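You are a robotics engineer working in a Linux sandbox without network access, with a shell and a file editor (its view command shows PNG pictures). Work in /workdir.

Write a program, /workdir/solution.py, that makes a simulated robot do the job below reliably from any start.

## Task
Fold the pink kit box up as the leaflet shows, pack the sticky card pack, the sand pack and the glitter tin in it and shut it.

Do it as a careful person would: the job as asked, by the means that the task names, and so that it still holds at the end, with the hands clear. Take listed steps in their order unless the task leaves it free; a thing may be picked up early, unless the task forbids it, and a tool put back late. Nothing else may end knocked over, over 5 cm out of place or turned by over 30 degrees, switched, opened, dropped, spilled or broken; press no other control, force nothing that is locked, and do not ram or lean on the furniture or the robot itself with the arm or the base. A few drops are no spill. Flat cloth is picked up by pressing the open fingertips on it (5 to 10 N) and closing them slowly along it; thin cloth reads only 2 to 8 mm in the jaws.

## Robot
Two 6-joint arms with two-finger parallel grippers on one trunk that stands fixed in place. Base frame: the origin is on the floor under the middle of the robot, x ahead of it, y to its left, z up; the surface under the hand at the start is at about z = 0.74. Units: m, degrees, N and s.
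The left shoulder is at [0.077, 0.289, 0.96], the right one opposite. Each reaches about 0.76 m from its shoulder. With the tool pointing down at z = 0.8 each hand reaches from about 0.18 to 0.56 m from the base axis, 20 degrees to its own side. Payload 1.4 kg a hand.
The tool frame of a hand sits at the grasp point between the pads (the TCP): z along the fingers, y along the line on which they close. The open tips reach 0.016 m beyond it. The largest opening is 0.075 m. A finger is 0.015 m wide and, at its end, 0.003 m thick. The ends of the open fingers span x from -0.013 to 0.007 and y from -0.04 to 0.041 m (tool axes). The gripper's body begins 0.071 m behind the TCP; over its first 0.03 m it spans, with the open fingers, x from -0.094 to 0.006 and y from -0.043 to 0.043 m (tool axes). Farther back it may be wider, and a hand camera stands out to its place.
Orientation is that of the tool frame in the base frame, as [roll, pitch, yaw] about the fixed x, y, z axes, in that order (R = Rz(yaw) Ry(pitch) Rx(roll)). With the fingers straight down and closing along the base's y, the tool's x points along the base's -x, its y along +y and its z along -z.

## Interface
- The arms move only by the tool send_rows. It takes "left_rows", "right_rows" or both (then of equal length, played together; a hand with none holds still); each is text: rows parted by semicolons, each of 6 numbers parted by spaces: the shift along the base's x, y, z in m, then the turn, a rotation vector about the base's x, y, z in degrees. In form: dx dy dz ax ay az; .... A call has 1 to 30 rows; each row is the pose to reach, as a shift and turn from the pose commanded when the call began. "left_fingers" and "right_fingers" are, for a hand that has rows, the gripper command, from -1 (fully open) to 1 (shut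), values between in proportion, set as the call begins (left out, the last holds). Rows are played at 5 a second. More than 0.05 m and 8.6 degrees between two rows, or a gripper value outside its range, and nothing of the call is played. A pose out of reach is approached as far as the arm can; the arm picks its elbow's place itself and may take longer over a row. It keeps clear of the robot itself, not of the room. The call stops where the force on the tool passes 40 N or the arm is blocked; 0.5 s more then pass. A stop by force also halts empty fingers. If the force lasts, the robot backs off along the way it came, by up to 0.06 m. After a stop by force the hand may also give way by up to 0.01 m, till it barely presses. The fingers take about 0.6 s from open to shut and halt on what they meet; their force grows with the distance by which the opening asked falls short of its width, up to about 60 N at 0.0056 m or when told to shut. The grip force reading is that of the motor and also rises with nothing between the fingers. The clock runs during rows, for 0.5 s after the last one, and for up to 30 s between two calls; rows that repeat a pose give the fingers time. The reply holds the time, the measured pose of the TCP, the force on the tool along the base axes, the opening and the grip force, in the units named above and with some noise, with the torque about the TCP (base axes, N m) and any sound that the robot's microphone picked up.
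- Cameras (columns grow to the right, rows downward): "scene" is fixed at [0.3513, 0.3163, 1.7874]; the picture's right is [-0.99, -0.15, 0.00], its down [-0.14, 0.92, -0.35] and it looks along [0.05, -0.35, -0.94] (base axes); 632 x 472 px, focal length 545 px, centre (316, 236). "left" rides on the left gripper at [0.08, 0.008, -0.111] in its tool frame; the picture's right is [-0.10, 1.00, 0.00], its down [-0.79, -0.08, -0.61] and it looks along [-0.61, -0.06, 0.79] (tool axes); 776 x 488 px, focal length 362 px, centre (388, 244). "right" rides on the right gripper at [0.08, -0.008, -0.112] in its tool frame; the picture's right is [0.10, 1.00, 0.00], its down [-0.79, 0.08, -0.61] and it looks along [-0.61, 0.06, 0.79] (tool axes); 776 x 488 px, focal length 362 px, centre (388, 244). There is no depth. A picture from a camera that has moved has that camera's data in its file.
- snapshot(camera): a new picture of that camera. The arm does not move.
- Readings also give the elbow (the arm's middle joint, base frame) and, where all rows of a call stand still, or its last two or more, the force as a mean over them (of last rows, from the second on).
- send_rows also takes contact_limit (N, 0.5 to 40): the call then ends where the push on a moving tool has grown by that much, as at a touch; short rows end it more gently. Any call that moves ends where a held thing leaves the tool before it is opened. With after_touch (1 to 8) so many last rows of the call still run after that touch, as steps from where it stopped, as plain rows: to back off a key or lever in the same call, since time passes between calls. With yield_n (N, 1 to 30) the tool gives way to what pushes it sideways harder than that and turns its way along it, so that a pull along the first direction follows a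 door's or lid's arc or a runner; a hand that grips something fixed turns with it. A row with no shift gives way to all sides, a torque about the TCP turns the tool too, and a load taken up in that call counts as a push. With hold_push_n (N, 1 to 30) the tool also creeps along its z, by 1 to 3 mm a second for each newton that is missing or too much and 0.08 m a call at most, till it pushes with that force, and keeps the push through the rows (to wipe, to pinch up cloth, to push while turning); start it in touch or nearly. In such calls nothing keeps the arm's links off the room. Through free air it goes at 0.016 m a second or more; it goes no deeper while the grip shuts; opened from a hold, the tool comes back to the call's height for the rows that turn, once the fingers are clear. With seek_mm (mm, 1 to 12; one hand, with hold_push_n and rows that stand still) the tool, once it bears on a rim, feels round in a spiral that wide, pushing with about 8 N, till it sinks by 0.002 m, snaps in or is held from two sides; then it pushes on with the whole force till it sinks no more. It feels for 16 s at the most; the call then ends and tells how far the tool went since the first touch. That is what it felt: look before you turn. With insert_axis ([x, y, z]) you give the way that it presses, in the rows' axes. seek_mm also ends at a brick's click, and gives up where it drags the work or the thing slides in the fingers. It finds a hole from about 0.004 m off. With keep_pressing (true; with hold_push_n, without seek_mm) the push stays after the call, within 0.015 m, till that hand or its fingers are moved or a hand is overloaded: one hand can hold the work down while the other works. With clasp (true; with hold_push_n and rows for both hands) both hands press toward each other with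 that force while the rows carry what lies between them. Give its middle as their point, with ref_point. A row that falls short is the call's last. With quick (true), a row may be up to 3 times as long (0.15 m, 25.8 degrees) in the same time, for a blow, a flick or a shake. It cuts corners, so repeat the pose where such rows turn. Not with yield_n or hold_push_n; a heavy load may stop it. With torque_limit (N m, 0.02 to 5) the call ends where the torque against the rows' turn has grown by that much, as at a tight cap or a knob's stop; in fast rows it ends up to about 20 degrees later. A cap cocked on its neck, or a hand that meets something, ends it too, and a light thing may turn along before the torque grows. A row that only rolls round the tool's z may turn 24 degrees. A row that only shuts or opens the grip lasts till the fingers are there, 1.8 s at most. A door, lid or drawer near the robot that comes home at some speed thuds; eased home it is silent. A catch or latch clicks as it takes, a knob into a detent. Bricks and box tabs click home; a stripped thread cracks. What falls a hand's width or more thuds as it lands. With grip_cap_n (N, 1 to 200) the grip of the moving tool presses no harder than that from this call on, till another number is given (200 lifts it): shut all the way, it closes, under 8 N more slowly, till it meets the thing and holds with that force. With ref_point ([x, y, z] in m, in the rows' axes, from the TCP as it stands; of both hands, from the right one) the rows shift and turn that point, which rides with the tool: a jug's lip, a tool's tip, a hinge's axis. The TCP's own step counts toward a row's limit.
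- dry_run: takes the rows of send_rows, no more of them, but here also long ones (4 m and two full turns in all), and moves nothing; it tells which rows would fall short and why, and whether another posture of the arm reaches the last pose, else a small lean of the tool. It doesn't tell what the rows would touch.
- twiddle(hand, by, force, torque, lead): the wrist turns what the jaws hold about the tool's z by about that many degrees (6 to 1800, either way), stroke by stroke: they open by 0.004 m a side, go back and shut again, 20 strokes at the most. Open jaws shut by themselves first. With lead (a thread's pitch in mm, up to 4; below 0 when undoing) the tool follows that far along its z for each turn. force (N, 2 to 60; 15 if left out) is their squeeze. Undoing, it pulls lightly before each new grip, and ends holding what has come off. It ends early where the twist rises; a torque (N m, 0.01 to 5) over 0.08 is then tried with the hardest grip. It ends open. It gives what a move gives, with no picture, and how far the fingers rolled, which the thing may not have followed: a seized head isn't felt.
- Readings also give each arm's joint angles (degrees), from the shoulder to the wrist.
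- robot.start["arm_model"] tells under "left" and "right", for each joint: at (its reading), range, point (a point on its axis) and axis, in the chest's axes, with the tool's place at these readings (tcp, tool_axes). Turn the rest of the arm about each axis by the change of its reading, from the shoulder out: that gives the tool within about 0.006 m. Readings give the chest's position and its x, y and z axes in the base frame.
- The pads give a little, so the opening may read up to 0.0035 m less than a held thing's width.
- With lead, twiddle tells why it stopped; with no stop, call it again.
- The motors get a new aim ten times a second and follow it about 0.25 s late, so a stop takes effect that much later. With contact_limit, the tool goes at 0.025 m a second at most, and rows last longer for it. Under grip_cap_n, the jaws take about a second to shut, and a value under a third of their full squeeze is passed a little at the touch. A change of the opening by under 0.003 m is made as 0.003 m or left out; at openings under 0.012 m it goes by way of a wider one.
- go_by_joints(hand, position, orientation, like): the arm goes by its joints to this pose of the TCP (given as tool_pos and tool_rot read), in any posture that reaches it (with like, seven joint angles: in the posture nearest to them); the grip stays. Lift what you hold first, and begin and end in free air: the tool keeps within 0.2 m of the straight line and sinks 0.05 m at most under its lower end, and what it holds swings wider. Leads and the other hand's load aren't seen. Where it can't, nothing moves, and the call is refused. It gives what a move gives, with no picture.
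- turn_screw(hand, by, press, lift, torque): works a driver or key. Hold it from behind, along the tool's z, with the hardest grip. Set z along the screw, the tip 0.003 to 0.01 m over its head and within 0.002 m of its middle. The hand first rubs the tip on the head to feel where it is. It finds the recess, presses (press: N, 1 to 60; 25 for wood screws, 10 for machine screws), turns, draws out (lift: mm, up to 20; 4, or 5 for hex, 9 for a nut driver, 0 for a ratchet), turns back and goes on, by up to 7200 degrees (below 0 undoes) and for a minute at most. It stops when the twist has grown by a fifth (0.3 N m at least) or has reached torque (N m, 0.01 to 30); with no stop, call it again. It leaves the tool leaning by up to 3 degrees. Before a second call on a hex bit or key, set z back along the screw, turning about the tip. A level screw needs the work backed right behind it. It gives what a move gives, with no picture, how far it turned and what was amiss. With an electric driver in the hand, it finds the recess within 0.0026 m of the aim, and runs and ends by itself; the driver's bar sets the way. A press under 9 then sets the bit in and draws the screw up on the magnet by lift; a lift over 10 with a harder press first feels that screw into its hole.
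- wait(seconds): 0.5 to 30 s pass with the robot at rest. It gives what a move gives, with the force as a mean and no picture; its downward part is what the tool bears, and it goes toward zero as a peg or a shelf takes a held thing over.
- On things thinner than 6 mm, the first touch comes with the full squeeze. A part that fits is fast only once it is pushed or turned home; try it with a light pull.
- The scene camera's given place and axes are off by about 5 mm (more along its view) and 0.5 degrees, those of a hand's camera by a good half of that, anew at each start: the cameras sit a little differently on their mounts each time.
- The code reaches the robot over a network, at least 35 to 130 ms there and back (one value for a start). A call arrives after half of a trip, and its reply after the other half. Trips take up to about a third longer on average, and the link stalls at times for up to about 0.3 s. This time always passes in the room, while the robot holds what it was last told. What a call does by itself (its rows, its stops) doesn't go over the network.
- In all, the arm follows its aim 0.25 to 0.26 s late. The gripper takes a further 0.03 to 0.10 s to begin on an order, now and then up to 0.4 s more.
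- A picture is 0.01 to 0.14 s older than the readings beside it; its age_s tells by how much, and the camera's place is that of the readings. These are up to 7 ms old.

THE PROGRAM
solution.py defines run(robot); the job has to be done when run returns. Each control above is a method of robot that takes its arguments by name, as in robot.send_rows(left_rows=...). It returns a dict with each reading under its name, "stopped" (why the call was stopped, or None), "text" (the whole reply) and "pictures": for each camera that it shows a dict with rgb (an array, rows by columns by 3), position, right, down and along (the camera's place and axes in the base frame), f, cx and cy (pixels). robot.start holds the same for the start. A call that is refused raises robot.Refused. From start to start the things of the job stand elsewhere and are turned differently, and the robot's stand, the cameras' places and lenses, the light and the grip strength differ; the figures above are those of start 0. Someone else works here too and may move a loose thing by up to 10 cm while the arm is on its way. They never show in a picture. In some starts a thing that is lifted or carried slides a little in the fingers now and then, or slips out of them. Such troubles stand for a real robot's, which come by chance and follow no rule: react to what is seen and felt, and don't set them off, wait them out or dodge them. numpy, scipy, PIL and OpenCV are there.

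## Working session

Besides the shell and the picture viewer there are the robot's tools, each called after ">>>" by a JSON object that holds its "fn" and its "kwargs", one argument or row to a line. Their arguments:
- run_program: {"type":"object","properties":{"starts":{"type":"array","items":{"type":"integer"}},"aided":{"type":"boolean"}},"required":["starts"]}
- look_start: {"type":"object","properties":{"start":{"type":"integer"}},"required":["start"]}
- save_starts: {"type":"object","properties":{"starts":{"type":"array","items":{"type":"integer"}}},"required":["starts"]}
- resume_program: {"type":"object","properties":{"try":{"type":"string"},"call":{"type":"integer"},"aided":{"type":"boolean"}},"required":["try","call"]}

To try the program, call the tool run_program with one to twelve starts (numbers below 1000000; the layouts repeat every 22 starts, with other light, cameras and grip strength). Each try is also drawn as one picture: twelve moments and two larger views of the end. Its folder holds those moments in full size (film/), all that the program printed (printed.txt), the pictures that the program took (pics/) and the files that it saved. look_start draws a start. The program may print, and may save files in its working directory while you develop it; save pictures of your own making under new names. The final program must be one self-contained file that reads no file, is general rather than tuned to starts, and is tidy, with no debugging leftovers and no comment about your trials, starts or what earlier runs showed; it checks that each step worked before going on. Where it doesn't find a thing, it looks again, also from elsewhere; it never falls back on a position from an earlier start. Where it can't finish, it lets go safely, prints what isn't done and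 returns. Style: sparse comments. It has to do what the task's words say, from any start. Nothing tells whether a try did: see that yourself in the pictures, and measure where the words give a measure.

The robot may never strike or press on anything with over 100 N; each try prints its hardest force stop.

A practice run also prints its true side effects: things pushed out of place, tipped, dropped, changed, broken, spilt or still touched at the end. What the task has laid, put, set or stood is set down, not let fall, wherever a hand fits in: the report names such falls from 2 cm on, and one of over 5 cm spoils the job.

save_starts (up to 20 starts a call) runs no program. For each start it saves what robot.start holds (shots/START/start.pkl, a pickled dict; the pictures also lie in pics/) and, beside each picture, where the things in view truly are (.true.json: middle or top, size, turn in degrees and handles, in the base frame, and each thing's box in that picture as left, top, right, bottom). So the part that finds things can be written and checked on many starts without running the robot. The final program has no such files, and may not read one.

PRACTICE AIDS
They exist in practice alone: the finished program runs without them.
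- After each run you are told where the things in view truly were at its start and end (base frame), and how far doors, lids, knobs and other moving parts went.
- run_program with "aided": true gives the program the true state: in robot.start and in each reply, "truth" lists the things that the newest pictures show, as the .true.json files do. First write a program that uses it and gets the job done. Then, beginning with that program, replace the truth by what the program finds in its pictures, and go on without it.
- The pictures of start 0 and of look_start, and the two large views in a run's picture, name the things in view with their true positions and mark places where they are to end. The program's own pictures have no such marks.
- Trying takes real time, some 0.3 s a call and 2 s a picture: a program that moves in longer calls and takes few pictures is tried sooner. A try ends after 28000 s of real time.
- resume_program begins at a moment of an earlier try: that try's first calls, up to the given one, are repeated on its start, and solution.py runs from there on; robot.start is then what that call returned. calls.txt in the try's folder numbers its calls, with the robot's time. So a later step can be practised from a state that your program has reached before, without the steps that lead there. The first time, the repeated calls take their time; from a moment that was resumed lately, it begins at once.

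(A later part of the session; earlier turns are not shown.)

>>> {"fn": "run_program", "kwargs": {
  "starts": [124,125,126,127,128,129,130,131,132,133,134,135]
}}

```text
start 124: the program ran to its end; ended at 1020 s after 706 calls; force stops 0; side effects: none; picture: runs/113_start124/film.png
truly, at the start (base frame, m): pink kit box middle [0.481, 0.011, 0.741], turned -132.0 degrees; sticky card pack middle [0.416, -0.276, 0.748], turned -107.0 degrees; pink kit box inside top [0.482, 0.01, 0.743], turned -132.0 degrees; sand pack middle [0.563, 0.223, 0.749], turned -113.0 degrees; glitter tin middle [0.612, 0.354, 0.749], turned 155.0 degrees; pink kit box right front ear middle [0.344, 0.001, 0.741], turned to -0.0 degrees (shut 90.0, open 0.0); pink kit box right side middle [0.414, -0.063, 0.741], turned to -0.0 degrees (shut 90.0, open 0.0); pink kit box wall top middle [0.393, 0.09, 0.741], turned to -0.0 degrees (shut 90.0, open 0.0); pink kit box front wall middle [0.413, 0.072, 0.741], turned to -0.0 degrees (shut 90.0, open 0.0); pink kit box inner wall middle [0.374, 0.107, 0.741], turned to 0.0 degrees (shut 90.0, open 0.0); pink kit box right back ear middle [0.482, -0.124, 0.741], turned to 0.0 degrees (shut 90.0, open 0.0); pink kit box back wall middle [0.549, -0.051, 0.741], turned to -0.0 degrees (shut 90.0, open 0.0); pink kit box left front ear middle [0.477, 0.148, 0.741], turned to -0.0 degrees (shut 90.0, open 0.0); pink kit box right lid wing middle [0.556, -0.176, 0.741], turned to 0.0 degrees (shut 90.0, open 0.0); pink kit box left side middle [0.547, 0.085, 0.741], turned to -0.0 degrees (shut 90.0, open 0.0); pink kit box lid middle [0.613, -0.108, 0.741], turned to 0.0 degrees (shut 90.0, open 0.0)
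truly, at the end (base frame, m): pink kit box inside top [0.412, -0.009, 0.743], turned -180.0 degrees; pink kit box wall top middle [0.412, 0.059, 0.787], turned to 79.3 degrees (shut 90.0, open 0.0); pink kit box back wall middle [0.412, -0.076, 0.764], turned to 90.2 degrees (shut 90.0, open 0.0); pink kit box front wall middle [0.412, 0.062, 0.764], turned to 89.5 degrees (shut 90.0, open 0.0); pink kit box inner wall middle [0.412, 0.055, 0.766], turned to 99.6 degrees (shut 90.0, open 0.0); pink kit box lid middle [0.412, -0.012, 0.785], turned to 91.2 degrees (shut 90.0, open 0.0); pink kit box right lid wing middle [0.339, -0.01, 0.768], turned to 87.5 degrees (shut 90.0, open 0.0); pink kit box right side middle [0.335, -0.007, 0.764], turned to 89.2 degrees (shut 90.0, open 0.0); pink kit box left side middle [0.489, -0.007, 0.764], turned to 89.2 degrees (shut 90.0, open 0.0)
truly, parts that move: pink kit box right front ear turns from 90 (shut) to 0 (open) degrees: -0 at the start, -31.4 to 157 on the way, 89.6 at the end; pink kit box right side turns from 90 (shut) to 0 (open) degrees: -0 at the start, -0 to 149.6 on the way, 89.2 at the end; pink kit box wall top turns from 90 (shut) to 0 (open) degrees: -0 at the start, -0 to 94.5 on the way, 79.3 at the end; pink kit box front wall turns from 90 (shut) to 0 (open) degrees: -0 at the start, -0 to 90.6 on the way, 89.5 at the end; pink kit box inner wall turns from 90 (shut) to 0 (open) degrees: 0 at the start, 0 to 105.7 on the way, 99.6 at the end; pink kit box right back ear turns from 90 (shut) to 0 (open) degrees: 0 at the start, -31.9 to 160.5 on the way, 89.8 at the end; pink kit box back wall turns from 90 (shut) to 0 (open) degrees: -0 at the start, -1 to 90.6 on the way, 90.2 at the end; pink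 kit box left front ear turns from 90 (shut) to 0 (open) degrees: -0 at the start, -32.5 to 156.3 on the way, 89.6 at the end
The box is folded, packed and shut.

start 125: the program ran to its end; ended at 988 s after 710 calls; force stops 0; side effects: none; picture: runs/113_start125/film.png
truly, at the start (base frame, m): pink kit box middle [0.498, 0.073, 0.741], turned 99.0 degrees; sticky card pack middle [0.549, -0.206, 0.748], turned -167.0 degrees; pink kit box inside top [0.496, 0.072, 0.743], turned 99.0 degrees; sand pack middle [0.506, 0.365, 0.749], turned -17.0 degrees; glitter tin middle [0.461, 0.267, 0.749], turned 92.0 degrees; pink kit box left lid wing middle [0.333, -0.044, 0.741], turned to 0.0 degrees (shut 90.0, open 0.0); pink kit box left back ear middle [0.424, -0.04, 0.741], turned to 0.0 degrees (shut 90.0, open 0.0); pink kit box lid middle [0.322, 0.044, 0.741], turned to 0.0 degrees (shut 90.0, open 0.0); pink kit box lid flap middle [0.241, 0.032, 0.741], turned to -0.0 degrees (shut 90.0, open 0.0); pink kit box back wall middle [0.407, 0.058, 0.741], turned to -0.0 degrees (shut 90.0, open 0.0); pink kit box right lid wing middle [0.305, 0.132, 0.741], turned to 0.0 degrees (shut 90.0, open 0.0); pink kit box right back ear middle [0.393, 0.156, 0.741], turned to 0.0 degrees (shut 90.0, open 0.0); pink kit box left side middle [0.514, -0.025, 0.741], turned to -0.0 degrees (shut 90.0, open 0.0); pink kit box right side middle [0.483, 0.17, 0.741], turned to -0.0 degrees (shut 90.0, open 0.0); pink kit box left front ear middle [0.607, -0.01, 0.741], turned to -0.0 degrees (shut 90.0, open 0.0); pink kit box right front ear middle [0.576, 0.185, 0.741], turned to -0.0 degrees (shut 90.0, open 0.0)
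truly, at the end (base frame, m): pink kit box inside top [0.405, -0.014, 0.743], turned 179.0 degrees; pink kit box back wall middle [0.405, -0.082, 0.764], turned to 89.8 degrees (shut 90.0, open 0.0); pink kit box wall top middle [0.406, 0.053, 0.787], turned to 79.4 degrees (shut 90.0, open 0.0); pink kit box front wall middle [0.406, 0.057, 0.764], turned to 89.5 degrees (shut 90.0, open 0.0); pink kit box inner wall middle [0.406, 0.05, 0.766], turned to 99.6 degrees (shut 90.0, open 0.0); pink kit box lid flap middle [0.406, 0.046, 0.765], turned to 88.2 degrees (shut 90.0, open 0.0); pink kit box lid middle [0.405, -0.018, 0.785], turned to 92.0 degrees (shut 90.0, open 0.0); pink kit box right lid wing middle [0.333, -0.015, 0.768], turned to 87.6 degrees (shut 90.0, open 0.0); pink kit box right side middle [0.329, -0.012, 0.764], turned to 89.3 degrees (shut 90.0, open 0.0); pink kit box left side middle [0.482, -0.014, 0.764], turned to 89.3 degrees (shut 90.0, open 0.0)
truly, parts that move: pink kit box left lid wing turns from 90 (shut) to 0 (open) degrees: 0 at the start, 0 to 153.9 on the way, 87.6 at the end; pink kit box left back ear turns from 90 (shut) to 0 (open) degrees: 0 at the start, -32.5 to 158.8 on the way, 89.7 at the end; pink kit box lid turns from 90 (shut) to 0 (open) degrees: 0 at the start, -1.3 to 92 on the way, 92 at the end; pink kit box lid flap turns from 90 (shut) to 0 (open) degrees: -0 at the start, -14.3 to 122.6 on the way, 88.2 at the end; pink kit box back wall turns from 90 (shut) to 0 (open) degrees: -0 at the start, -0.9 to 90.6 on the way, 89.8 at the end; pink kit box right lid wing turns from 90 (shut) to 0 (open) degrees: 0 at the start, 0 to 152.8 on the way, 87.6 at the end; pink kit box right back ear turns from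 90 (shut) to 0 (open) degrees: 0 at the start, -30.4 to 162.6 on the way, 91.5 at the end; pink kit box left side turns from 90 (shut) to 0 (open) degrees: -0 at the start, -0 to 149.6 on the way, 89.3 at the end
The box is folded, packed and shut.

start 126: the program ran to its end; ended at 1071 s after 729 calls; force stops 0; side effects: none; picture: runs/113_start126/film.png
truly, at the start (base frame, m): pink kit box middle [0.35, 0.002, 0.741], turned -87.0 degrees; sticky card pack middle [0.296, -0.171, 0.748], turned -22.0 degrees; pink kit box inside top [0.352, 0.002, 0.743], turned -87.0 degrees; sand pack middle [0.27, 0.217, 0.749], turned 164.0 degrees; glitter tin middle [0.36, 0.284, 0.749], turned -146.0 degrees; pink kit box right front ear middle [0.261, -0.101, 0.741], turned to -0.0 degrees (shut 90.0, open 0.0); pink kit box front wall middle [0.259, -0.002, 0.741], turned to -0.0 degrees (shut 90.0, open 0.0); pink kit box wall top middle [0.233, -0.003, 0.741], turned to -0.0 degrees (shut 90.0, open 0.0); pink kit box inner wall middle [0.207, -0.004, 0.741], turned to 0.0 degrees (shut 90.0, open 0.0); pink kit box right side middle [0.355, -0.097, 0.741], turned to -0.0 degrees (shut 90.0, open 0.0); pink kit box left side middle [0.346, 0.101, 0.741], turned to -0.0 degrees (shut 90.0, open 0.0); pink kit box left front ear middle [0.252, 0.097, 0.741], turned to -0.0 degrees (shut 90.0, open 0.0); pink kit box left back ear middle [0.437, 0.105, 0.741], turned to 0.0 degrees (shut 90.0, open 0.0); pink kit box right back ear middle [0.446, -0.093, 0.741], turned to 0.0 degrees (shut 90.0, open 0.0); pink kit box back wall middle [0.442, 0.006, 0.741], turned to -0.0 degrees (shut 90.0, open 0.0); pink kit box left lid wing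 middle [0.527, 0.099, 0.741], turned to 0.0 degrees (shut 90.0, open 0.0)
truly, at the end (base frame, m): pink kit box inside top [0.412, -0.011, 0.743], turned 180.0 degrees; pink kit box back wall middle [0.412, -0.079, 0.764], turned to 87.3 degrees (shut 90.0, open 0.0); pink kit box wall top middle [0.413, 0.057, 0.787], turned to 82.2 degrees (shut 90.0, open 0.0); pink kit box front wall middle [0.413, 0.06, 0.764], turned to 89.4 degrees (shut 90.0, open 0.0); pink kit box inner wall middle [0.413, 0.053, 0.765], turned to 96.9 degrees (shut 90.0, open 0.0); pink kit box lid flap middle [0.413, 0.049, 0.765], turned to 85.2 degrees (shut 90.0, open 0.0); pink kit box lid middle [0.412, -0.016, 0.785], turned to 94.4 degrees (shut 90.0, open 0.0); pink kit box right lid wing middle [0.34, -0.014, 0.768], turned to 87.6 degrees (shut 90.0, open 0.0); pink kit box right side middle [0.336, -0.009, 0.764], turned to 89.5 degrees (shut 90.0, open 0.0); pink kit box left side middle [0.489, -0.009, 0.764], turned to 89.5 degrees (shut 90.0, open 0.0)
truly, parts that move: pink kit box right front ear turns from 90 (shut) to 0 (open) degrees: -0 at the start, -31.2 to 156.5 on the way, 89.7 at the end; pink kit box front wall turns from 90 (shut) to 0 (open) degrees: -0 at the start, -0 to 90.6 on the way, 89.4 at the end; pink kit box wall top turns from 90 (shut) to 0 (open) degrees: -0 at the start, -0 to 96.8 on the way, 82.2 at the end; pink kit box inner wall turns from 90 (shut) to 0 (open) degrees: 0 at the start, 0 to 105.2 on the way, 96.9 at the end; pink kit box right side turns from 90 (shut) to 0 (open) degrees: -0 at the start, -0 to 149.5 on the way, 89.5 at the end; pink kit box left side turns from 90 (shut) to 0 (open) degrees: -0 at the start,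 -0 to 150 on the way, 89.5 at the end; pink kit box left front ear turns from 90 (shut) to 0 (open) degrees: -0 at the start, -33.6 to 156.1 on the way, 89.6 at the end; pink kit box left back ear turns from 90 (shut) to 0 (open) degrees: 0 at the start, -34.2 to 160 on the way, 89.3 at the end
The box is folded, packed and shut.

start 127: the program ran to its end; ended at 1046 s after 742 calls; force stops 0; side effects: none; picture: runs/113_start127/film.png
truly, at the start (base frame, m): pink kit box middle [0.483, -0.165, 0.741], turned -11.0 degrees; sticky card pack middle [0.376, -0.447, 0.748], turned -148.0 degrees; pink kit box inside top [0.483, -0.163, 0.743], turned -11.0 degrees; sand pack middle [0.451, 0.235, 0.749], turned -87.0 degrees; glitter tin middle [0.524, 0.25, 0.749], turned -32.0 degrees; pink kit box left front ear middle [0.367, -0.238, 0.741], turned to -0.0 degrees (shut 90.0, open 0.0); pink kit box left side middle [0.386, -0.145, 0.741], turned to -0.0 degrees (shut 90.0, open 0.0); pink kit box front wall middle [0.465, -0.255, 0.741], turned to -0.0 degrees (shut 90.0, open 0.0); pink kit box wall top middle [0.46, -0.28, 0.741], turned to -0.0 degrees (shut 90.0, open 0.0); pink kit box inner wall middle [0.455, -0.305, 0.741], turned to 0.0 degrees (shut 90.0, open 0.0); pink kit box left back ear middle [0.404, -0.056, 0.741], turned to 0.0 degrees (shut 90.0, open 0.0); pink kit box left lid wing middle [0.432, 0.03, 0.741], turned to 0.0 degrees (shut 90.0, open 0.0); pink kit box back wall middle [0.501, -0.075, 0.741], turned to -0.0 degrees (shut 90.0, open 0.0); pink kit box right front ear middle [0.562, -0.277, 0.741], turned to -0.0 degrees (shut 90.0, open 0.0); pink kit box right side middle [0.58, -0.184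, 0.741], turned to -0.0 degrees (shut 90.0, open 0.0); pink kit box lid middle [0.518, 0.01, 0.741], turned to 0.0 degrees (shut 90.0, open 0.0)
truly, at the end (base frame, m): pink kit box inside top [0.415, -0.006, 0.743], turned 179.0 degrees; pink kit box wall top middle [0.416, 0.062, 0.787], turned to 80.3 degrees (shut 90.0, open 0.0); pink kit box back wall middle [0.414, -0.073, 0.764], turned to 89.9 degrees (shut 90.0, open 0.0); pink kit box front wall middle [0.416, 0.065, 0.764], turned to 89.4 degrees (shut 90.0, open 0.0); pink kit box inner wall middle [0.416, 0.058, 0.765], turned to 98.7 degrees (shut 90.0, open 0.0); pink kit box lid middle [0.415, -0.009, 0.785], turned to 91.6 degrees (shut 90.0, open 0.0); pink kit box right lid wing middle [0.342, -0.006, 0.768], turned to 87.5 degrees (shut 90.0, open 0.0); pink kit box right side middle [0.338, -0.003, 0.764], turned to 89.2 degrees (shut 90.0, open 0.0); pink kit box left side middle [0.492, -0.006, 0.764], turned to 89.3 degrees (shut 90.0, open 0.0)
truly, parts that move: pink kit box left front ear turns from 90 (shut) to 0 (open) degrees: -0 at the start, -33.1 to 159.4 on the way, 89.6 at the end; pink kit box left side turns from 90 (shut) to 0 (open) degrees: -0 at the start, -0 to 149.9 on the way, 89.3 at the end; pink kit box front wall turns from 90 (shut) to 0 (open) degrees: -0 at the start, -0 to 90.7 on the way, 89.4 at the end; pink kit box wall top turns from 90 (shut) to 0 (open) degrees: -0 at the start, -0 to 94.8 on the way, 80.3 at the end; pink kit box inner wall turns from 90 (shut) to 0 (open) degrees: 0 at the start, 0 to 107.2 on the way, 98.7 at the end; pink kit box left back ear turns from 90 (shut) to 0 (open) degrees: 0 at the start, -33.7 to 163 on the way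, 91.7 at the end; pink kit box left lid wing turns from 90 (shut) to 0 (open) degrees: 0 at the start, 0 to 154.3 on the way, 87.5 at the end; pink kit box back wall turns from 90 (shut) to 0 (open) degrees: -0 at the start, -0.8 to 90.6 on the way, 89.9 at the end
Trouble: the sticky card pack has been moved
The box is folded, packed and shut.

start 128: the program ran to its end; ended at 1073 s after 758 calls; force stops 0; side effects: none; picture: runs/113_start128/film.png
truly, at the start (base frame, m): pink kit box middle [0.361, -0.016, 0.741], turned -93.0 degrees; sticky card pack middle [0.449, -0.207, 0.748], turned -98.0 degrees; pink kit box inside top [0.362, -0.016, 0.743], turned -93.0 degrees; sand pack middle [0.411, 0.198, 0.749], turned 11.0 degrees; glitter tin middle [0.61, 0.144, 0.749], turned 32.0 degrees; pink kit box right side middle [0.355, -0.115, 0.741], turned to -0.0 degrees (shut 90.0, open 0.0); pink kit box right back ear middle [0.446, -0.12, 0.741], turned to 0.0 degrees (shut 90.0, open 0.0); pink kit box right front ear middle [0.261, -0.11, 0.741], turned to -0.0 degrees (shut 90.0, open 0.0); pink kit box left front ear middle [0.272, 0.088, 0.741], turned to -0.0 degrees (shut 90.0, open 0.0); pink kit box left side middle [0.366, 0.083, 0.741], turned to -0.0 degrees (shut 90.0, open 0.0); pink kit box back wall middle [0.452, -0.022, 0.741], turned to -0.0 degrees (shut 90.0, open 0.0); pink kit box front wall middle [0.269, -0.011, 0.741], turned to -0.0 degrees (shut 90.0, open 0.0); pink kit box right lid wing middle [0.537, -0.115, 0.741], turned to 0.0 degrees (shut 90.0, open 0.0); pink kit box wall top middle [0.243, -0.01, 0.741], turned to -0.0 degrees (shut 90.0, open 0.0); pink kit box inner wall middle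 [0.218, -0.008, 0.741], turned to 0.0 degrees (shut 90.0, open 0.0); pink kit box left back ear middle [0.457, 0.077, 0.741], turned to 0.0 degrees (shut 90.0, open 0.0)
truly, at the end (base frame, m): pink kit box inside top [0.413, -0.005, 0.743], turned -179.0 degrees; pink kit box wall top middle [0.412, 0.063, 0.787], turned to 80.5 degrees (shut 90.0, open 0.0); pink kit box back wall middle [0.414, -0.073, 0.764], turned to 87.3 degrees (shut 90.0, open 0.0); pink kit box front wall middle [0.412, 0.066, 0.764], turned to 89.4 degrees (shut 90.0, open 0.0); pink kit box inner wall middle [0.412, 0.059, 0.765], turned to 98.5 degrees (shut 90.0, open 0.0); pink kit box right lid wing middle [0.34, -0.009, 0.768], turned to 87.7 degrees (shut 90.0, open 0.0); pink kit box lid middle [0.413, -0.01, 0.785], turned to 94.4 degrees (shut 90.0, open 0.0); pink kit box right side middle [0.336, -0.004, 0.764], turned to 89.5 degrees (shut 90.0, open 0.0); pink kit box left side middle [0.49, -0.002, 0.764], turned to 89.5 degrees (shut 90.0, open 0.0)
truly, parts that move: pink kit box right side turns from 90 (shut) to 0 (open) degrees: -0 at the start, -0 to 149.3 on the way, 89.5 at the end; pink kit box right back ear turns from 90 (shut) to 0 (open) degrees: 0 at the start, -31.1 to 161.9 on the way, 89.4 at the end; pink kit box right front ear turns from 90 (shut) to 0 (open) degrees: -0 at the start, -30.5 to 159.5 on the way, 89.6 at the end; pink kit box left front ear turns from 90 (shut) to 0 (open) degrees: -0 at the start, -33.8 to 158 on the way, 89.6 at the end; pink kit box left side turns from 90 (shut) to 0 (open) degrees: -0 at the start, -0 to 150.1 on the way, 89.5 at the end; pink kit box back wall turns from 90 (shut) to 0 (open) degrees: -0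 at the start, -0.8 to 90.6 on the way, 87.3 at the end; pink kit box front wall turns from 90 (shut) to 0 (open) degrees: -0 at the start, -0 to 90.6 on the way, 89.4 at the end; pink kit box right lid wing turns from 90 (shut) to 0 (open) degrees: 0 at the start, 0 to 154.6 on the way, 87.7 at the end
Trouble: the sand pack has been moved
The box is folded, packed and shut.

start 129: the program ran to its end; ended at 1070 s after 758 calls; force stops 0; side effects: none; picture: runs/113_start129/film.png
truly, at the start (base frame, m): pink kit box middle [0.377, -0.002, 0.741], turned -74.0 degrees; sticky card pack middle [0.371, -0.21, 0.748], turned -102.0 degrees; pink kit box inside top [0.378, -0.001, 0.743], turned -74.0 degrees; sand pack middle [0.325, 0.308, 0.749], turned 114.0 degrees; glitter tin middle [0.574, 0.261, 0.749], turned -136.0 degrees; pink kit box right front ear middle [0.313, -0.123, 0.741], turned to -0.0 degrees (shut 90.0, open 0.0); pink kit box front wall middle [0.288, -0.027, 0.741], turned to -0.0 degrees (shut 90.0, open 0.0); pink kit box wall top middle [0.264, -0.034, 0.741], turned to -0.0 degrees (shut 90.0, open 0.0); pink kit box right side middle [0.404, -0.097, 0.741], turned to -0.0 degrees (shut 90.0, open 0.0); pink kit box inner wall middle [0.239, -0.041, 0.741], turned to 0.0 degrees (shut 90.0, open 0.0); pink kit box left side middle [0.349, 0.094, 0.741], turned to -0.0 degrees (shut 90.0, open 0.0); pink kit box left front ear middle [0.259, 0.068, 0.741], turned to -0.0 degrees (shut 90.0, open 0.0); pink kit box right back ear middle [0.491, -0.072, 0.741], turned to 0.0 degrees (shut 90.0, open 0.0); pink kit box back wall middle [0.465, 0.023, 0.741], turned to -0.0 degrees (shut 90.0, open 0.0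); pink kit box left back ear middle [0.437, 0.118, 0.741], turned to 0.0 degrees (shut 90.0, open 0.0); pink kit box right lid wing middle [0.575, -0.038, 0.741], turned to 0.0 degrees (shut 90.0, open 0.0)
truly, at the end (base frame, m): pink kit box inside top [0.411, -0.005, 0.743], turned -178.0 degrees; pink kit box right back ear middle [0.362, -0.071, 0.764], turned to 89.4 degrees (shut 90.0, open 0.0); pink kit box wall top middle [0.408, 0.063, 0.787], turned to 79.4 degrees (shut 90.0, open 0.0); pink kit box back wall middle [0.413, -0.073, 0.764], turned to 87.3 degrees (shut 90.0, open 0.0); pink kit box front wall middle [0.408, 0.066, 0.764], turned to 89.5 degrees (shut 90.0, open 0.0); pink kit box inner wall middle [0.408, 0.059, 0.766], turned to 99.5 degrees (shut 90.0, open 0.0); pink kit box right lid wing middle [0.338, -0.011, 0.768], turned to 87.6 degrees (shut 90.0, open 0.0); pink kit box lid middle [0.411, -0.01, 0.785], turned to 93.8 degrees (shut 90.0, open 0.0); pink kit box right side middle [0.334, -0.006, 0.764], turned to 89.3 degrees (shut 90.0, open 0.0); pink kit box left side middle [0.487, 0.0, 0.764], turned to 89.3 degrees (shut 90.0, open 0.0)
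truly, parts that move: pink kit box right front ear turns from 90 (shut) to 0 (open) degrees: -0 at the start, -28.9 to 155.6 on the way, 89.6 at the end; pink kit box front wall turns from 90 (shut) to 0 (open) degrees: -0 at the start, -0 to 90.6 on the way, 89.5 at the end; pink kit box wall top turns from 90 (shut) to 0 (open) degrees: -0 at the start, -0 to 94.7 on the way, 79.4 at the end; pink kit box right side turns from 90 (shut) to 0 (open) degrees: -0 at the start, -0 to 148.9 on the way, 89.3 at the end; pink kit box inner wall turns from 90 (shut) to 0 (open) degrees: 0 at the start, 0 to 106 on the way, 99.5 at the end; pink kit box left side turns from 90 (shut) to 0 (open) degrees: -0 at the start, -0 to 149.4 on the way, 89.3 at the end; pink kit box left front ear turns from 90 (shut) to 0 (open) degrees: -0 at the start, -30.7 to 158.5 on the way, 89.6 at the end; pink kit box right back ear turns from 90 (shut) to 0 (open) degrees: 0 at the start, -29.4 to 162 on the way, 89.4 at the end
The box is folded, packed and shut.

start 130: the program ran to its end; ended at 1210 s after 818 calls; force stops 0; side effects: none; picture: runs/113_start130/film.png
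truly, at the start (base frame, m): pink kit box middle [0.417, -0.015, 0.741], turned 107.0 degrees; sticky card pack middle [0.363, -0.315, 0.748], turned -85.0 degrees; pink kit box inside top [0.415, -0.015, 0.743], turned 107.0 degrees; sand pack middle [0.249, 0.199, 0.749], turned -101.0 degrees; glitter tin middle [0.417, 0.258, 0.749], turned -19.0 degrees; pink kit box left back ear middle [0.359, -0.136, 0.741], turned to 0.0 degrees (shut 90.0, open 0.0); pink kit box back wall middle [0.329, -0.042, 0.741], turned to -0.0 degrees (shut 90.0, open 0.0); pink kit box left lid wing middle [0.27, -0.153, 0.741], turned to 0.0 degrees (shut 90.0, open 0.0); pink kit box lid middle [0.247, -0.067, 0.741], turned to 0.0 degrees (shut 90.0, open 0.0); pink kit box left side middle [0.446, -0.109, 0.741], turned to -0.0 degrees (shut 90.0, open 0.0); pink kit box right back ear middle [0.301, 0.053, 0.741], turned to 0.0 degrees (shut 90.0, open 0.0); pink kit box lid flap middle [0.168, -0.091, 0.741], turned to 0.0 degrees (shut 90.0, open 0.0); pink kit box right lid wing middle [0.218, 0.017, 0.741], turned to 0.0 degrees (shut 90.0, open 0.0); pink kit box right side middle [0.388, 0.08, 0.741], turned to -0.0 degrees (shut 90.0, open 0.0); pink kit box front wall middle [0.505, 0.013, 0.741], turned to -0.0 degrees (shut 90.0, open 0.0); pink kit box left front ear middle [0.536, -0.081, 0.741], turned to -0.0 degrees (shut 90.0, open 0.0)
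truly, at the end (base frame, m): pink kit box wall top middle [0.408, 0.061, 0.787], turned to 79.3 degrees (shut 90.0, open 0.0); pink kit box right back ear middle [0.361, -0.072, 0.764], turned to 89.3 degrees (shut 90.0, open 0.0); pink kit box back wall middle [0.412, -0.075, 0.764], turned to 87.2 degrees (shut 90.0, open 0.0); pink kit box front wall middle [0.408, 0.064, 0.764], turned to 89.5 degrees (shut 90.0, open 0.0); pink kit box inner wall middle [0.409, 0.057, 0.766], turned to 99.7 degrees (shut 90.0, open 0.0); pink kit box lid flap middle [0.409, 0.053, 0.767], turned to 86.0 degrees (shut 90.0, open 0.0); pink kit box lid middle [0.41, -0.012, 0.786], turned to 93.6 degrees (shut 90.0, open 0.0); pink kit box right lid wing middle [0.338, -0.012, 0.769], turned to 87.5 degrees (shut 90.0, open 0.0); pink kit box right side middle [0.333, -0.007, 0.764], turned to 89.3 degrees (shut 90.0, open 0.0); pink kit box left side middle [0.487, -0.003, 0.764], turned to 89.3 degrees (shut 90.0, open 0.0)
truly, parts that move: pink kit box left back ear turns from 90 (shut) to 0 (open) degrees: 0 at the start, -31.4 to 158.3 on the way, 90 at the end; pink kit box back wall turns from 90 (shut) to 0 (open) degrees: -0 at the start, -0.8 to 90.6 on the way, 87.2 at the end; pink kit box left lid wing turns from 90 (shut) to 0 (open) degrees: 0 at the start, 0 to 154.2 on the way, 87.7 at the end; pink kit box lid turns from 90 (shut) to 0 (open) degrees: 0 at the start, -0.9 to 93.6 on the way, 93.6 at the end; pink kit box left side turns from 90 (shut) to 0 (open) degrees: -0 at the start, -0 to 149.4 on the way, 89.3 at the end; pink kit box right back ear turns from 90 (shut) to 0 (open) degrees: 0 at the start, -30.8 to 163 on the way, 89.3 at the end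; pink kit box lid flap turns from 90 (shut) to 0 (open) degrees: 0 at the start, -15 to 121.8 on the way, 86 at the end; pink kit box right lid wing turns from 90 (shut) to 0 (open) degrees: 0 at the start, 0 to 153 on the way, 87.5 at the end
Trouble: the fingertip slid off the blank's edge
Trouble: stopped in row 11 (left hand): the held thing left the tool; the commanded pose is now the measured one
The box is folded, packed and shut.

start 131: the program ran to its end; ended at 1085 s after 755 calls; force stops 0; side effects: none; picture: runs/113_start131/film.png
truly, at the start (base frame, m): pink kit box middle [0.31, -0.125, 0.741], turned -78.0 degrees; sticky card pack middle [0.353, -0.371, 0.748], turned -47.0 degrees; pink kit box inside top [0.312, -0.124, 0.743], turned -78.0 degrees; sand pack middle [0.407, 0.087, 0.749], turned 9.0 degrees; glitter tin middle [0.265, 0.144, 0.749], turned 59.0 degrees; pink kit box left side middle [0.29, -0.028, 0.741], turned to 0.0 degrees (shut 90.0, open 0.0); pink kit box right side middle [0.33, -0.222, 0.741], turned to -0.0 degrees (shut 90.0, open 0.0); pink kit box right front ear middle [0.238, -0.241, 0.741], turned to -0.0 degrees (shut 90.0, open 0.0); pink kit box left front ear middle [0.198, -0.047, 0.741], turned to -0.0 degrees (shut 90.0, open 0.0); pink kit box left back ear middle [0.38, -0.01, 0.741], turned to 0.0 degrees (shut 90.0, open 0.0); pink kit box right back ear middle [0.419, -0.203, 0.741], turned to 0.0 degrees (shut 90.0, open 0.0); pink kit box front wall middle [0.22, -0.143, 0.741], turned to -0.0 degrees (shut 90.0, open 0.0); pink kit box back wall middle [0.4, -0.106, 0.741], turned to -0.0 degrees (shut 90.0, open 0.0); pink kit box wall top middle [0.195,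 -0.148, 0.741], turned to -0.0 degrees (shut 90.0, open 0.0); pink kit box left lid wing middle [0.47, -0.001, 0.741], turned to 0.0 degrees (shut 90.0, open 0.0); pink kit box inner wall middle [0.17, -0.154, 0.741], turned to -0.0 degrees (shut 90.0, open 0.0)
truly, at the end (base frame, m): pink kit box inside top [0.418, -0.003, 0.743], turned -180.0 degrees; pink kit box wall top middle [0.418, 0.065, 0.787], turned to 80.6 degrees (shut 90.0, open 0.0); pink kit box back wall middle [0.419, -0.071, 0.764], turned to 87.2 degrees (shut 90.0, open 0.0); pink kit box front wall middle [0.418, 0.068, 0.764], turned to 89.4 degrees (shut 90.0, open 0.0); pink kit box inner wall middle [0.418, 0.061, 0.765], turned to 98.4 degrees (shut 90.0, open 0.0); pink kit box lid middle [0.418, -0.008, 0.785], turned to 93.7 degrees (shut 90.0, open 0.0); pink kit box right lid wing middle [0.346, -0.006, 0.769], turned to 87.5 degrees (shut 90.0, open 0.0); pink kit box right side middle [0.341, -0.001, 0.764], turned to 89.3 degrees (shut 90.0, open 0.0); pink kit box left side middle [0.495, 0.0, 0.764], turned to 89.3 degrees (shut 90.0, open 0.0)
truly, parts that move: pink kit box left side turns from 90 (shut) to 0 (open) degrees: 0 at the start, 0 to 150.1 on the way, 89.3 at the end; pink kit box right side turns from 90 (shut) to 0 (open) degrees: -0 at the start, -0 to 149.3 on the way, 89.3 at the end; pink kit box right front ear turns from 90 (shut) to 0 (open) degrees: -0 at the start, -30.4 to 154.9 on the way, 89.6 at the end; pink kit box left front ear turns from 90 (shut) to 0 (open) degrees: -0 at the start, -33.9 to 155.8 on the way, 89.6 at the end; pink kit box left back ear turns from 90 (shut) to 0 (open) degrees: 0 at the start, -34.5 to 161.4 on the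 way, 89.3 at the end; pink kit box right back ear turns from 90 (shut) to 0 (open) degrees: 0 at the start, -31 to 160.9 on the way, 89.4 at the end; pink kit box front wall turns from 90 (shut) to 0 (open) degrees: -0 at the start, -0.8 to 90.6 on the way, 89.4 at the end; pink kit box back wall turns from 90 (shut) to 0 (open) degrees: -0 at the start, -0.8 to 90.6 on the way, 87.2 at the end
The box is folded, packed and shut.

start 132: the program ran to its end; ended at 1125 s after 778 calls; force stops 0; side effects: none; picture: runs/113_start132/film.png
truly, at the start (base frame, m): pink kit box middle [0.51, -0.084, 0.741], turned -17.0 degrees; sticky card pack middle [0.283, -0.243, 0.748], turned 75.0 degrees; pink kit box inside top [0.51, -0.083, 0.743], turned -17.0 degrees; sand pack middle [0.356, 0.245, 0.749], turned -153.0 degrees; glitter tin middle [0.323, 0.147, 0.749], turned -90.0 degrees; pink kit box left front ear middle [0.387, -0.145, 0.741], turned to -0.0 degrees (shut 90.0, open 0.0); pink kit box left side middle [0.415, -0.055, 0.741], turned to -0.0 degrees (shut 90.0, open 0.0); pink kit box wall top middle [0.475, -0.197, 0.741], turned to -0.0 degrees (shut 90.0, open 0.0); pink kit box inner wall middle [0.467, -0.221, 0.741], turned to 0.0 degrees (shut 90.0, open 0.0); pink kit box front wall middle [0.482, -0.172, 0.741], turned to -0.0 degrees (shut 90.0, open 0.0); pink kit box left back ear middle [0.443, 0.032, 0.741], turned to 0.0 degrees (shut 90.0, open 0.0); pink kit box left lid wing middle [0.479, 0.115, 0.741], turned to 0.0 degrees (shut 90.0, open 0.0); pink kit box back wall middle [0.537, 0.003, 0.741], turned to -0.0 degrees (shut 90.0, open 0.0); pink kit box right front ear middle [0.576, -0.204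, 0.741], turned to -0.0 degrees (shut 90.0, open 0.0); pink kit box right side middle [0.604, -0.114, 0.741], turned to -0.0 degrees (shut 90.0, open 0.0); pink kit box lid middle [0.563, 0.086, 0.741], turned to 0.0 degrees (shut 90.0, open 0.0)
truly, at the end (base frame, m): pink kit box inside top [0.415, -0.007, 0.743], turned -180.0 degrees; pink kit box back wall middle [0.416, -0.075, 0.764], turned to 87.3 degrees (shut 90.0, open 0.0); pink kit box wall top middle [0.415, 0.061, 0.787], turned to 79.8 degrees (shut 90.0, open 0.0); pink kit box front wall middle [0.415, 0.064, 0.764], turned to 89.5 degrees (shut 90.0, open 0.0); pink kit box inner wall middle [0.415, 0.057, 0.765], turned to 99.2 degrees (shut 90.0, open 0.0); pink kit box lid flap middle [0.415, 0.053, 0.765], turned to 85.4 degrees (shut 90.0, open 0.0); pink kit box right lid wing middle [0.342, -0.01, 0.768], turned to 87.6 degrees (shut 90.0, open 0.0); pink kit box lid middle [0.415, -0.012, 0.785], turned to 94.3 degrees (shut 90.0, open 0.0); pink kit box right side middle [0.338, -0.005, 0.764], turned to 89.4 degrees (shut 90.0, open 0.0); pink kit box left side middle [0.492, -0.004, 0.764], turned to 89.4 degrees (shut 90.0, open 0.0)
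truly, parts that move: pink kit box left front ear turns from 90 (shut) to 0 (open) degrees: -0 at the start, -32.7 to 155.9 on the way, 89.6 at the end; pink kit box left side turns from 90 (shut) to 0 (open) degrees: -0 at the start, -0 to 149.8 on the way, 89.4 at the end; pink kit box wall top turns from 90 (shut) to 0 (open) degrees: -0 at the start, -0 to 96.5 on the way, 79.8 at the end; pink kit box inner wall turns from 90 (shut) to 0 (open) degrees: 0 at the start, 0 to 109.7 on the way, 99.2 at the end; pink kit box front wall turns from 90 (shut) to 0 (open) degrees: -0 at the start, -0 to 90.6 on the way, 89.5 at the end; pink kit box left back ear turns from 90 (shut) to 0 (open) degrees: 0 at the start, -33.3 to 161.1 on the way, 90.5 at the end; pink kit box left lid wing turns from 90 (shut) to 0 (open) degrees: 0 at the start, 0 to 155 on the way, 87.8 at the end; pink kit box back wall turns from 90 (shut) to 0 (open) degrees: -0 at the start, -0.9 to 90.6 on the way, 87.3 at the end
Trouble: the glitter tin has gone from its place
The box is folded, packed and shut.

start 133: the program ran to its end; ended at 1073 s after 750 calls; force stops 0; side effects: none; picture: runs/113_start133/film.png
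truly, at the start (base frame, m): pink kit box middle [0.416, -0.038, 0.741], turned -92.0 degrees; sticky card pack middle [0.37, -0.352, 0.748], turned 7.0 degrees; pink kit box inside top [0.417, -0.038, 0.743], turned -92.0 degrees; sand pack middle [0.609, 0.262, 0.749], turned 132.0 degrees; glitter tin middle [0.383, 0.231, 0.749], turned -76.0 degrees; pink kit box right front ear middle [0.319, -0.134, 0.741], turned to -0.0 degrees (shut 90.0, open 0.0); pink kit box front wall middle [0.324, -0.035, 0.741], turned to -0.0 degrees (shut 90.0, open 0.0); pink kit box wall top middle [0.298, -0.035, 0.741], turned to -0.0 degrees (shut 90.0, open 0.0); pink kit box right side middle [0.413, -0.137, 0.741], turned to -0.0 degrees (shut 90.0, open 0.0); pink kit box inner wall middle [0.273, -0.034, 0.741], turned to 0.0 degrees (shut 90.0, open 0.0); pink kit box left side middle [0.419, 0.061, 0.741], turned to -0.0 degrees (shut 90.0, open 0.0); pink kit box left front ear middle [0.324, 0.064, 0.741], turned to -0.0 degrees (shut 90.0, open 0.0); pink kit box right back ear middle [0.504, -0.139, 0.741], turned to 0.0 degrees (shut 90.0, open 0.0); pink kit box left back ear middle [0.51, 0.058, 0.741], turned to 0.0 degrees (shut 90.0, open 0.0); pink kit box back wall middle [0.507, -0.04, 0.741], turned to -0.0 degrees (shut 90.0, open 0.0); pink kit box left lid wing middle [0.599, 0.046, 0.741], turned to 0.0 degrees (shut 90.0, open 0.0)
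truly, at the end (base frame, m): pink kit box middle [0.41, 0.0, 0.741], turned -178.0 degrees; pink kit box inside top [0.41, -0.002, 0.743], turned -178.0 degrees; pink kit box right back ear middle [0.361, -0.068, 0.764], turned to 89.4 degrees (shut 90.0, open 0.0); pink kit box wall top middle [0.409, 0.066, 0.787], turned to 78.5 degrees (shut 90.0, open 0.0); pink kit box back wall middle [0.412, -0.07, 0.764], turned to 87.2 degrees (shut 90.0, open 0.0); pink kit box front wall middle [0.408, 0.069, 0.764], turned to 89.5 degrees (shut 90.0, open 0.0); pink kit box inner wall middle [0.409, 0.062, 0.766], turned to 100.4 degrees (shut 90.0, open 0.0); pink kit box right lid wing middle [0.338, -0.007, 0.768], turned to 87.7 degrees (shut 90.0, open 0.0); pink kit box lid middle [0.411, -0.007, 0.785], turned to 93.7 degrees (shut 90.0, open 0.0); pink kit box right side middle [0.334, -0.002, 0.764], turned to 89.3 degrees (shut 90.0, open 0.0); pink kit box left side middle [0.487, 0.002, 0.764], turned to 89.3 degrees (shut 90.0, open 0.0)
truly, parts that move: pink kit box right front ear turns from 90 (shut) to 0 (open) degrees: -0 at the start, -30.4 to 158.2 on the way, 89.6 at the end; pink kit box front wall turns from 90 (shut) to 0 (open) degrees: -0 at the start, -0 to 90.6 on the way, 89.5 at the end; pink kit box wall top turns from 90 (shut) to 0 (open) degrees: -0 at the start, -0 to 95.3 on the way, 78.5 at the end; pink kit box right side turns from 90 (shut) to 0 (open) degrees: -0 at the start, -0 to 149.3 on the way, 89.3 at the end; pink kit box inner wall turns from 90 (shut) to 0 (open) degrees: 0 at the start, 0 to 110.7 on the way, 100.4 at the end; pink kit box left side turns from 90 (shut) to 0 (open) degrees: -0 at the start, -0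 to 150.1 on the way, 89.3 at the end; pink kit box left front ear turns from 90 (shut) to 0 (open) degrees: -0 at the start, -33.7 to 154.9 on the way, 89.6 at the end; pink kit box right back ear turns from 90 (shut) to 0 (open) degrees: 0 at the start, -31 to 163 on the way, 89.4 at the end
The box is folded, packed and shut.

start 134: the program ran to its end; ended at 1080 s after 742 calls; force stops 0; side effects: none; picture: runs/113_start134/film.png
truly, at the start (base frame, m): pink kit box middle [0.457, 0.055, 0.741], turned -57.0 degrees; sticky card pack middle [0.555, -0.267, 0.748], turned -3.0 degrees; pink kit box inside top [0.458, 0.056, 0.743], turned -57.0 degrees; sand pack middle [0.287, 0.194, 0.749], turned 179.0 degrees; glitter tin middle [0.408, 0.306, 0.749], turned -127.0 degrees; pink kit box left side middle [0.403, 0.139, 0.741], turned to -0.0 degrees (shut 90.0, open 0.0); pink kit box left front ear middle [0.324, 0.088, 0.741], turned to -0.0 degrees (shut 90.0, open 0.0); pink kit box left back ear middle [0.48, 0.188, 0.741], turned to 0.0 degrees (shut 90.0, open 0.0); pink kit box inner wall middle [0.336, -0.022, 0.741], turned to 0.0 degrees (shut 90.0, open 0.0); pink kit box wall top middle [0.358, -0.008, 0.741], turned to -0.0 degrees (shut 90.0, open 0.0); pink kit box front wall middle [0.38, 0.006, 0.741], turned to -0.0 degrees (shut 90.0, open 0.0); pink kit box right front ear middle [0.431, -0.079, 0.741], turned to -0.0 degrees (shut 90.0, open 0.0); pink kit box left lid wing middle [0.561, 0.228, 0.741], turned to 0.0 degrees (shut 90.0, open 0.0); pink kit box back wall middle [0.534, 0.105, 0.741], turned to -0.0 degrees (shut 90.0, open 0.0); pink kit box right side middle [0.511, -0.028, 0.741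], turned to -0.0 degrees (shut 90.0, open 0.0); pink kit box lid middle [0.607, 0.152, 0.741], turned to 0.0 degrees (shut 90.0, open 0.0)
truly, at the end (base frame, m): pink kit box middle [0.418, -0.007, 0.741], turned -179.0 degrees; pink kit box inside top [0.418, -0.009, 0.743], turned -179.0 degrees; pink kit box back wall middle [0.418, -0.078, 0.764], turned to 87.0 degrees (shut 90.0, open 0.0); pink kit box wall top middle [0.417, 0.059, 0.787], turned to 80.0 degrees (shut 90.0, open 0.0); pink kit box front wall middle [0.417, 0.062, 0.764], turned to 89.4 degrees (shut 90.0, open 0.0); pink kit box lid flap middle [0.417, 0.05, 0.774], turned to 88.5 degrees (shut 90.0, open 0.0); pink kit box inner wall middle [0.417, 0.055, 0.765], turned to 98.9 degrees (shut 90.0, open 0.0); pink kit box lid middle [0.418, -0.015, 0.789], turned to 90.6 degrees (shut 90.0, open 0.0); pink kit box right lid wing middle [0.345, -0.012, 0.772], turned to 87.4 degrees (shut 90.0, open 0.0); pink kit box right side middle [0.341, -0.008, 0.764], turned to 89.2 degrees (shut 90.0, open 0.0); pink kit box left side middle [0.495, -0.007, 0.764], turned to 89.2 degrees (shut 90.0, open 0.0)
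truly, parts that move: pink kit box left side turns from 90 (shut) to 0 (open) degrees: -0 at the start, -0 to 149.7 on the way, 89.2 at the end; pink kit box left front ear turns from 90 (shut) to 0 (open) degrees: -0 at the start, -31.7 to 156.7 on the way, 89.6 at the end; pink kit box left back ear turns from 90 (shut) to 0 (open) degrees: 0 at the start, -32.3 to 162.9 on the way, 91.7 at the end; pink kit box inner wall turns from 90 (shut) to 0 (open) degrees: 0 at the start, 0 to 107.6 on the way, 98.9 at the end; pink kit box wall top turns from 90 (shut) to 0 (open) degrees: -0 at the start, -0 to 94.5 on the way, 80 at the end; pink kit box front wall turns from 90 (shut) to 0 (open) degrees: -0 at the start, -0 to 90.7 on the way, 89.4 at the end; pink kit box right front ear turns from 90 (shut) to 0 (open) degrees: -0 at the start, -28.1 to 158.3 on the way, 89.6 at the end; pink kit box left lid wing turns from 90 (shut) to 0 (open) degrees: 0 at the start, 0 to 154.6 on the way, 87.8 at the end
The box is folded, packed and shut.

start 135: the program ran to its end; ended at 1084 s after 740 calls; force stops 0; side effects: none; picture: runs/113_start135/film.png
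truly, at the start (base frame, m): pink kit box middle [0.337, -0.063, 0.741], turned -117.0 degrees; sticky card pack middle [0.31, -0.341, 0.748], turned -173.0 degrees; pink kit box inside top [0.339, -0.063, 0.743], turned -117.0 degrees; sand pack middle [0.358, 0.359, 0.749], turned 105.0 degrees; glitter tin middle [0.582, 0.167, 0.749], turned 111.0 degrees; pink kit box right side middle [0.292, -0.151, 0.741], turned to -0.0 degrees (shut 90.0, open 0.0); pink kit box right back ear middle [0.373, -0.192, 0.741], turned to 0.0 degrees (shut 90.0, open 0.0); pink kit box left front ear middle [0.299, 0.069, 0.741], turned to -0.0 degrees (shut 90.0, open 0.0); pink kit box right front ear middle [0.208, -0.107, 0.741], turned to -0.0 degrees (shut 90.0, open 0.0); pink kit box back wall middle [0.419, -0.105, 0.741], turned to -0.0 degrees (shut 90.0, open 0.0); pink kit box left side middle [0.383, 0.026, 0.741], turned to -0.0 degrees (shut 90.0, open 0.0); pink kit box front wall middle [0.256, -0.02, 0.741], turned to -0.0 degrees (shut 90.0, open 0.0); pink kit box wall top middle [0.233, -0.009, 0.741], turned to -0.0 degrees (shut 90.0, open 0.0); pink kit box inner wall middle [0.21, 0.003, 0.741], turned to 0.0 degrees (shut 90.0, open 0.0); pink kit box right lid wing middle [0.458, -0.225, 0.741], turned to 0.0 degrees (shut 90.0, open 0.0); pink kit box lid middle [0.496, -0.144, 0.741], turned to 0.0 degrees (shut 90.0, open 0.0)
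truly, at the end (base frame, m): pink kit box inside top [0.412, -0.01, 0.743], turned 179.0 degrees; pink kit box back wall middle [0.412, -0.078, 0.764], turned to 87.3 degrees (shut 90.0, open 0.0); pink kit box wall top middle [0.413, 0.058, 0.787], turned to 80.7 degrees (shut 90.0, open 0.0); pink kit box front wall middle [0.413, 0.061, 0.764], turned to 89.4 degrees (shut 90.0, open 0.0); pink kit box inner wall middle [0.413, 0.054, 0.765], turned to 98.2 degrees (shut 90.0, open 0.0); pink kit box lid flap middle [0.413, 0.05, 0.765], turned to 85.4 degrees (shut 90.0, open 0.0); pink kit box lid middle [0.412, -0.015, 0.785], turned to 94.3 degrees (shut 90.0, open 0.0); pink kit box right lid wing middle [0.339, -0.012, 0.768], turned to 87.6 degrees (shut 90.0, open 0.0); pink kit box right side middle [0.336, -0.007, 0.764], turned to 89.4 degrees (shut 90.0, open 0.0); pink kit box left side middle [0.489, -0.009, 0.764], turned to 89.4 degrees (shut 90.0, open 0.0)
truly, parts that move: pink kit box right side turns from 90 (shut) to 0 (open) degrees: -0 at the start, -0 to 149.3 on the way, 89.4 at the end; pink kit box right back ear turns from 90 (shut) to 0 (open) degrees: 0 at the start, -31.1 to 161.8 on the way, 89.4 at the end; pink kit box left front ear turns from 90 (shut) to 0 (open) degrees: -0 at the start, -32.4 to 155.4 on the way, 89.6 at the end; pink kit box right front ear turns from 90 (shut) to 0 (open) degrees: -0 at the start, -30.6 to 159.9 on the way, 90.9 at the end; pink kit box back wall turns from 90 (shut) to 0 (open) degrees: -0 at the start, -0.8 to 90.6 on the way, 87.3 at the end; pink kit box left side turns from 90 (shut) to 0 (open) degrees: -0 at the start, -0 to 149.7 on the way, 89.4 at the end; pink kit box front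 wall turns from 90 (shut) to 0 (open) degrees: -0 at the start, -0 to 90.6 on the way, 89.4 at the end; pink kit box wall top turns from 90 (shut) to 0 (open) degrees: -0 at the start, -0 to 93.9 on the way, 80.7 at the end
The box is folded, packed and shut.
```

View /workdir/runs/113_start134/film.png

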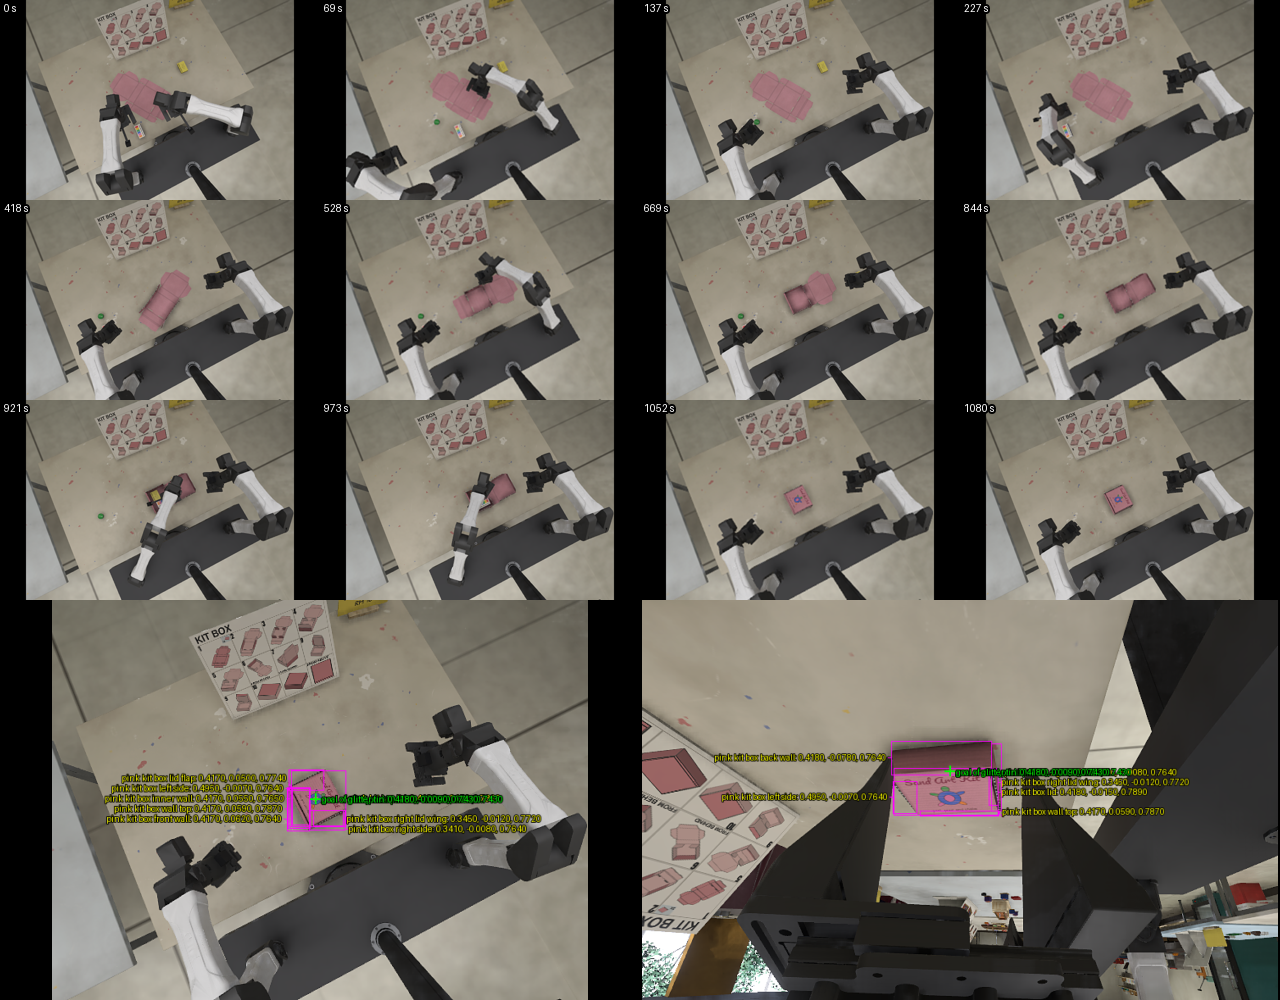

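```bash
cd /workdir; grep snapshot runs/113_start134/calls.txt | tail -32 | tr '\n' ';'; sed -n 1,146p src/b_box.py | grep -n "PANELS\|ITEMS\|'lid\|wall" | head -30; grep -n "ITEMS =" -A5 src/*.py
```

```text
620 903.6 s snapshot;631 920.5 s snapshot;632 920.7 s snapshot;643 932.9 s snapshot;644 933.1 s snapshot;645 933.2 s snapshot;649 939.0 s snapshot;651 943.0 s snapshot;652 943.1 s snapshot;653 943.2 s snapshot;657 949.2 s snapshot;661 957.3 s snapshot;672 972.9 s snapshot;673 973.1 s snapshot;683 984.6 s snapshot;684 984.7 s snapshot;685 984.9 s snapshot;689 992.0 s snapshot;691 996.9 s snapshot;692 997.1 s snapshot;693 997.2 s snapshot;695 1001.6 s snapshot;702 1011.5 s snapshot;703 1011.7 s snapshot;709 1024.3 s snapshot;727 1052.0 s snapshot;728 1052.1 s snapshot;729 1052.2 s snapshot;731 1063.2 s snapshot;740 1079.5 s snapshot;741 1079.6 s snapshot;742 1079.7 s snapshot;3:# The blank, in mm: x across, y from the front wall to the lid, z from the middle of the card.
17:        'front wall': ('base', (0, -69), (0, -1), mirrored([(77.5, -114), (77.5, -69)])),
18:        'wall top': ('front wall', (0, -114), (0, -1), mirrored([(73.5, -121), (73.5, -114)])),
19:        'inner wall': ('wall top', (0, -121), (0, -1),
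21:        'back wall': ('base', (0, 69), (0, 1), mirrored([(76.5, 69), (76.5, 114)])),
22:        'lid': ('back wall', (0, 114), (0, 1), mirrored([(72.2, 114), (72.2, 242)])),
23:        'lid flap': ('lid', (0, 242), (0, 1), mirrored([(66.8, 242), (55.4, 277.8)]))}
31:                ('lid wing', 'lid', (72.2, 178), (1, 0),
40:PANELS = blank()
41:INDEX = {name: k for k, name in enumerate(PANELS)}
42:CREASES = list(PANELS)[1:]
46:    return [] if panel is None else lineage(PANELS[panel][0]) + [panel]
51:    lines = np.tile([0, 0, -1e3], (len(PANELS), 10, 1))
52:    for k, (_, _, _, outline) in enumerate(PANELS.values()):
62:    for name, (_, _, _, outline) in PANELS.items():
63:        creases = [panel[1:3] for other, panel in PANELS.items() if panel[0] and name in (other, panel[0])]
74:MOVES = np.array([[crease in lineage(panel) for crease in CREASES] for panel in PANELS])
102:        crease, way = PANELS[panel][1:3]
107:        crease, way = PANELS[panel][1:3]
112:        return (self.centre, self.R) if panel == 'base' else self.folded(panel, *self.place(PANELS[panel][0]))
117:            places[panel] = self.folded(panel, *places[PANELS[panel][0]])
128:        return [p + panel[3] @ R.T / 1000 for p, R, panel in zip(*self.places(), PANELS.values())]
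src/c_eye.py:6:ITEMS = {
src/c_eye.py-7-    SAND: ((88, 40, 18), 18, (-.17, .3), [(0, 0, 88, 40, (0, .03))] + [
src/c_eye.py-8-        (x, -7, 11.5, 20, tint) for x, tint in zip(np.linspace(-34, 34, 6), (
src/c_eye.py-9-            (.36, -.06), (.05, -.3), (-.3, -.1), (-.12, .27), (.14, .08), (.2, -.2)))]),
src/c_eye.py-10-    CARDS: ((76, 52, 16), 16, (0, -.22), [(0, 0, 76, 52, (0, -.22))]),
src/c_eye.py-11-    TIN: ((37, 37, 19), 5, (-.33, -.17), [(0, 0, 37, 37, (-.33, -.17))])}
```

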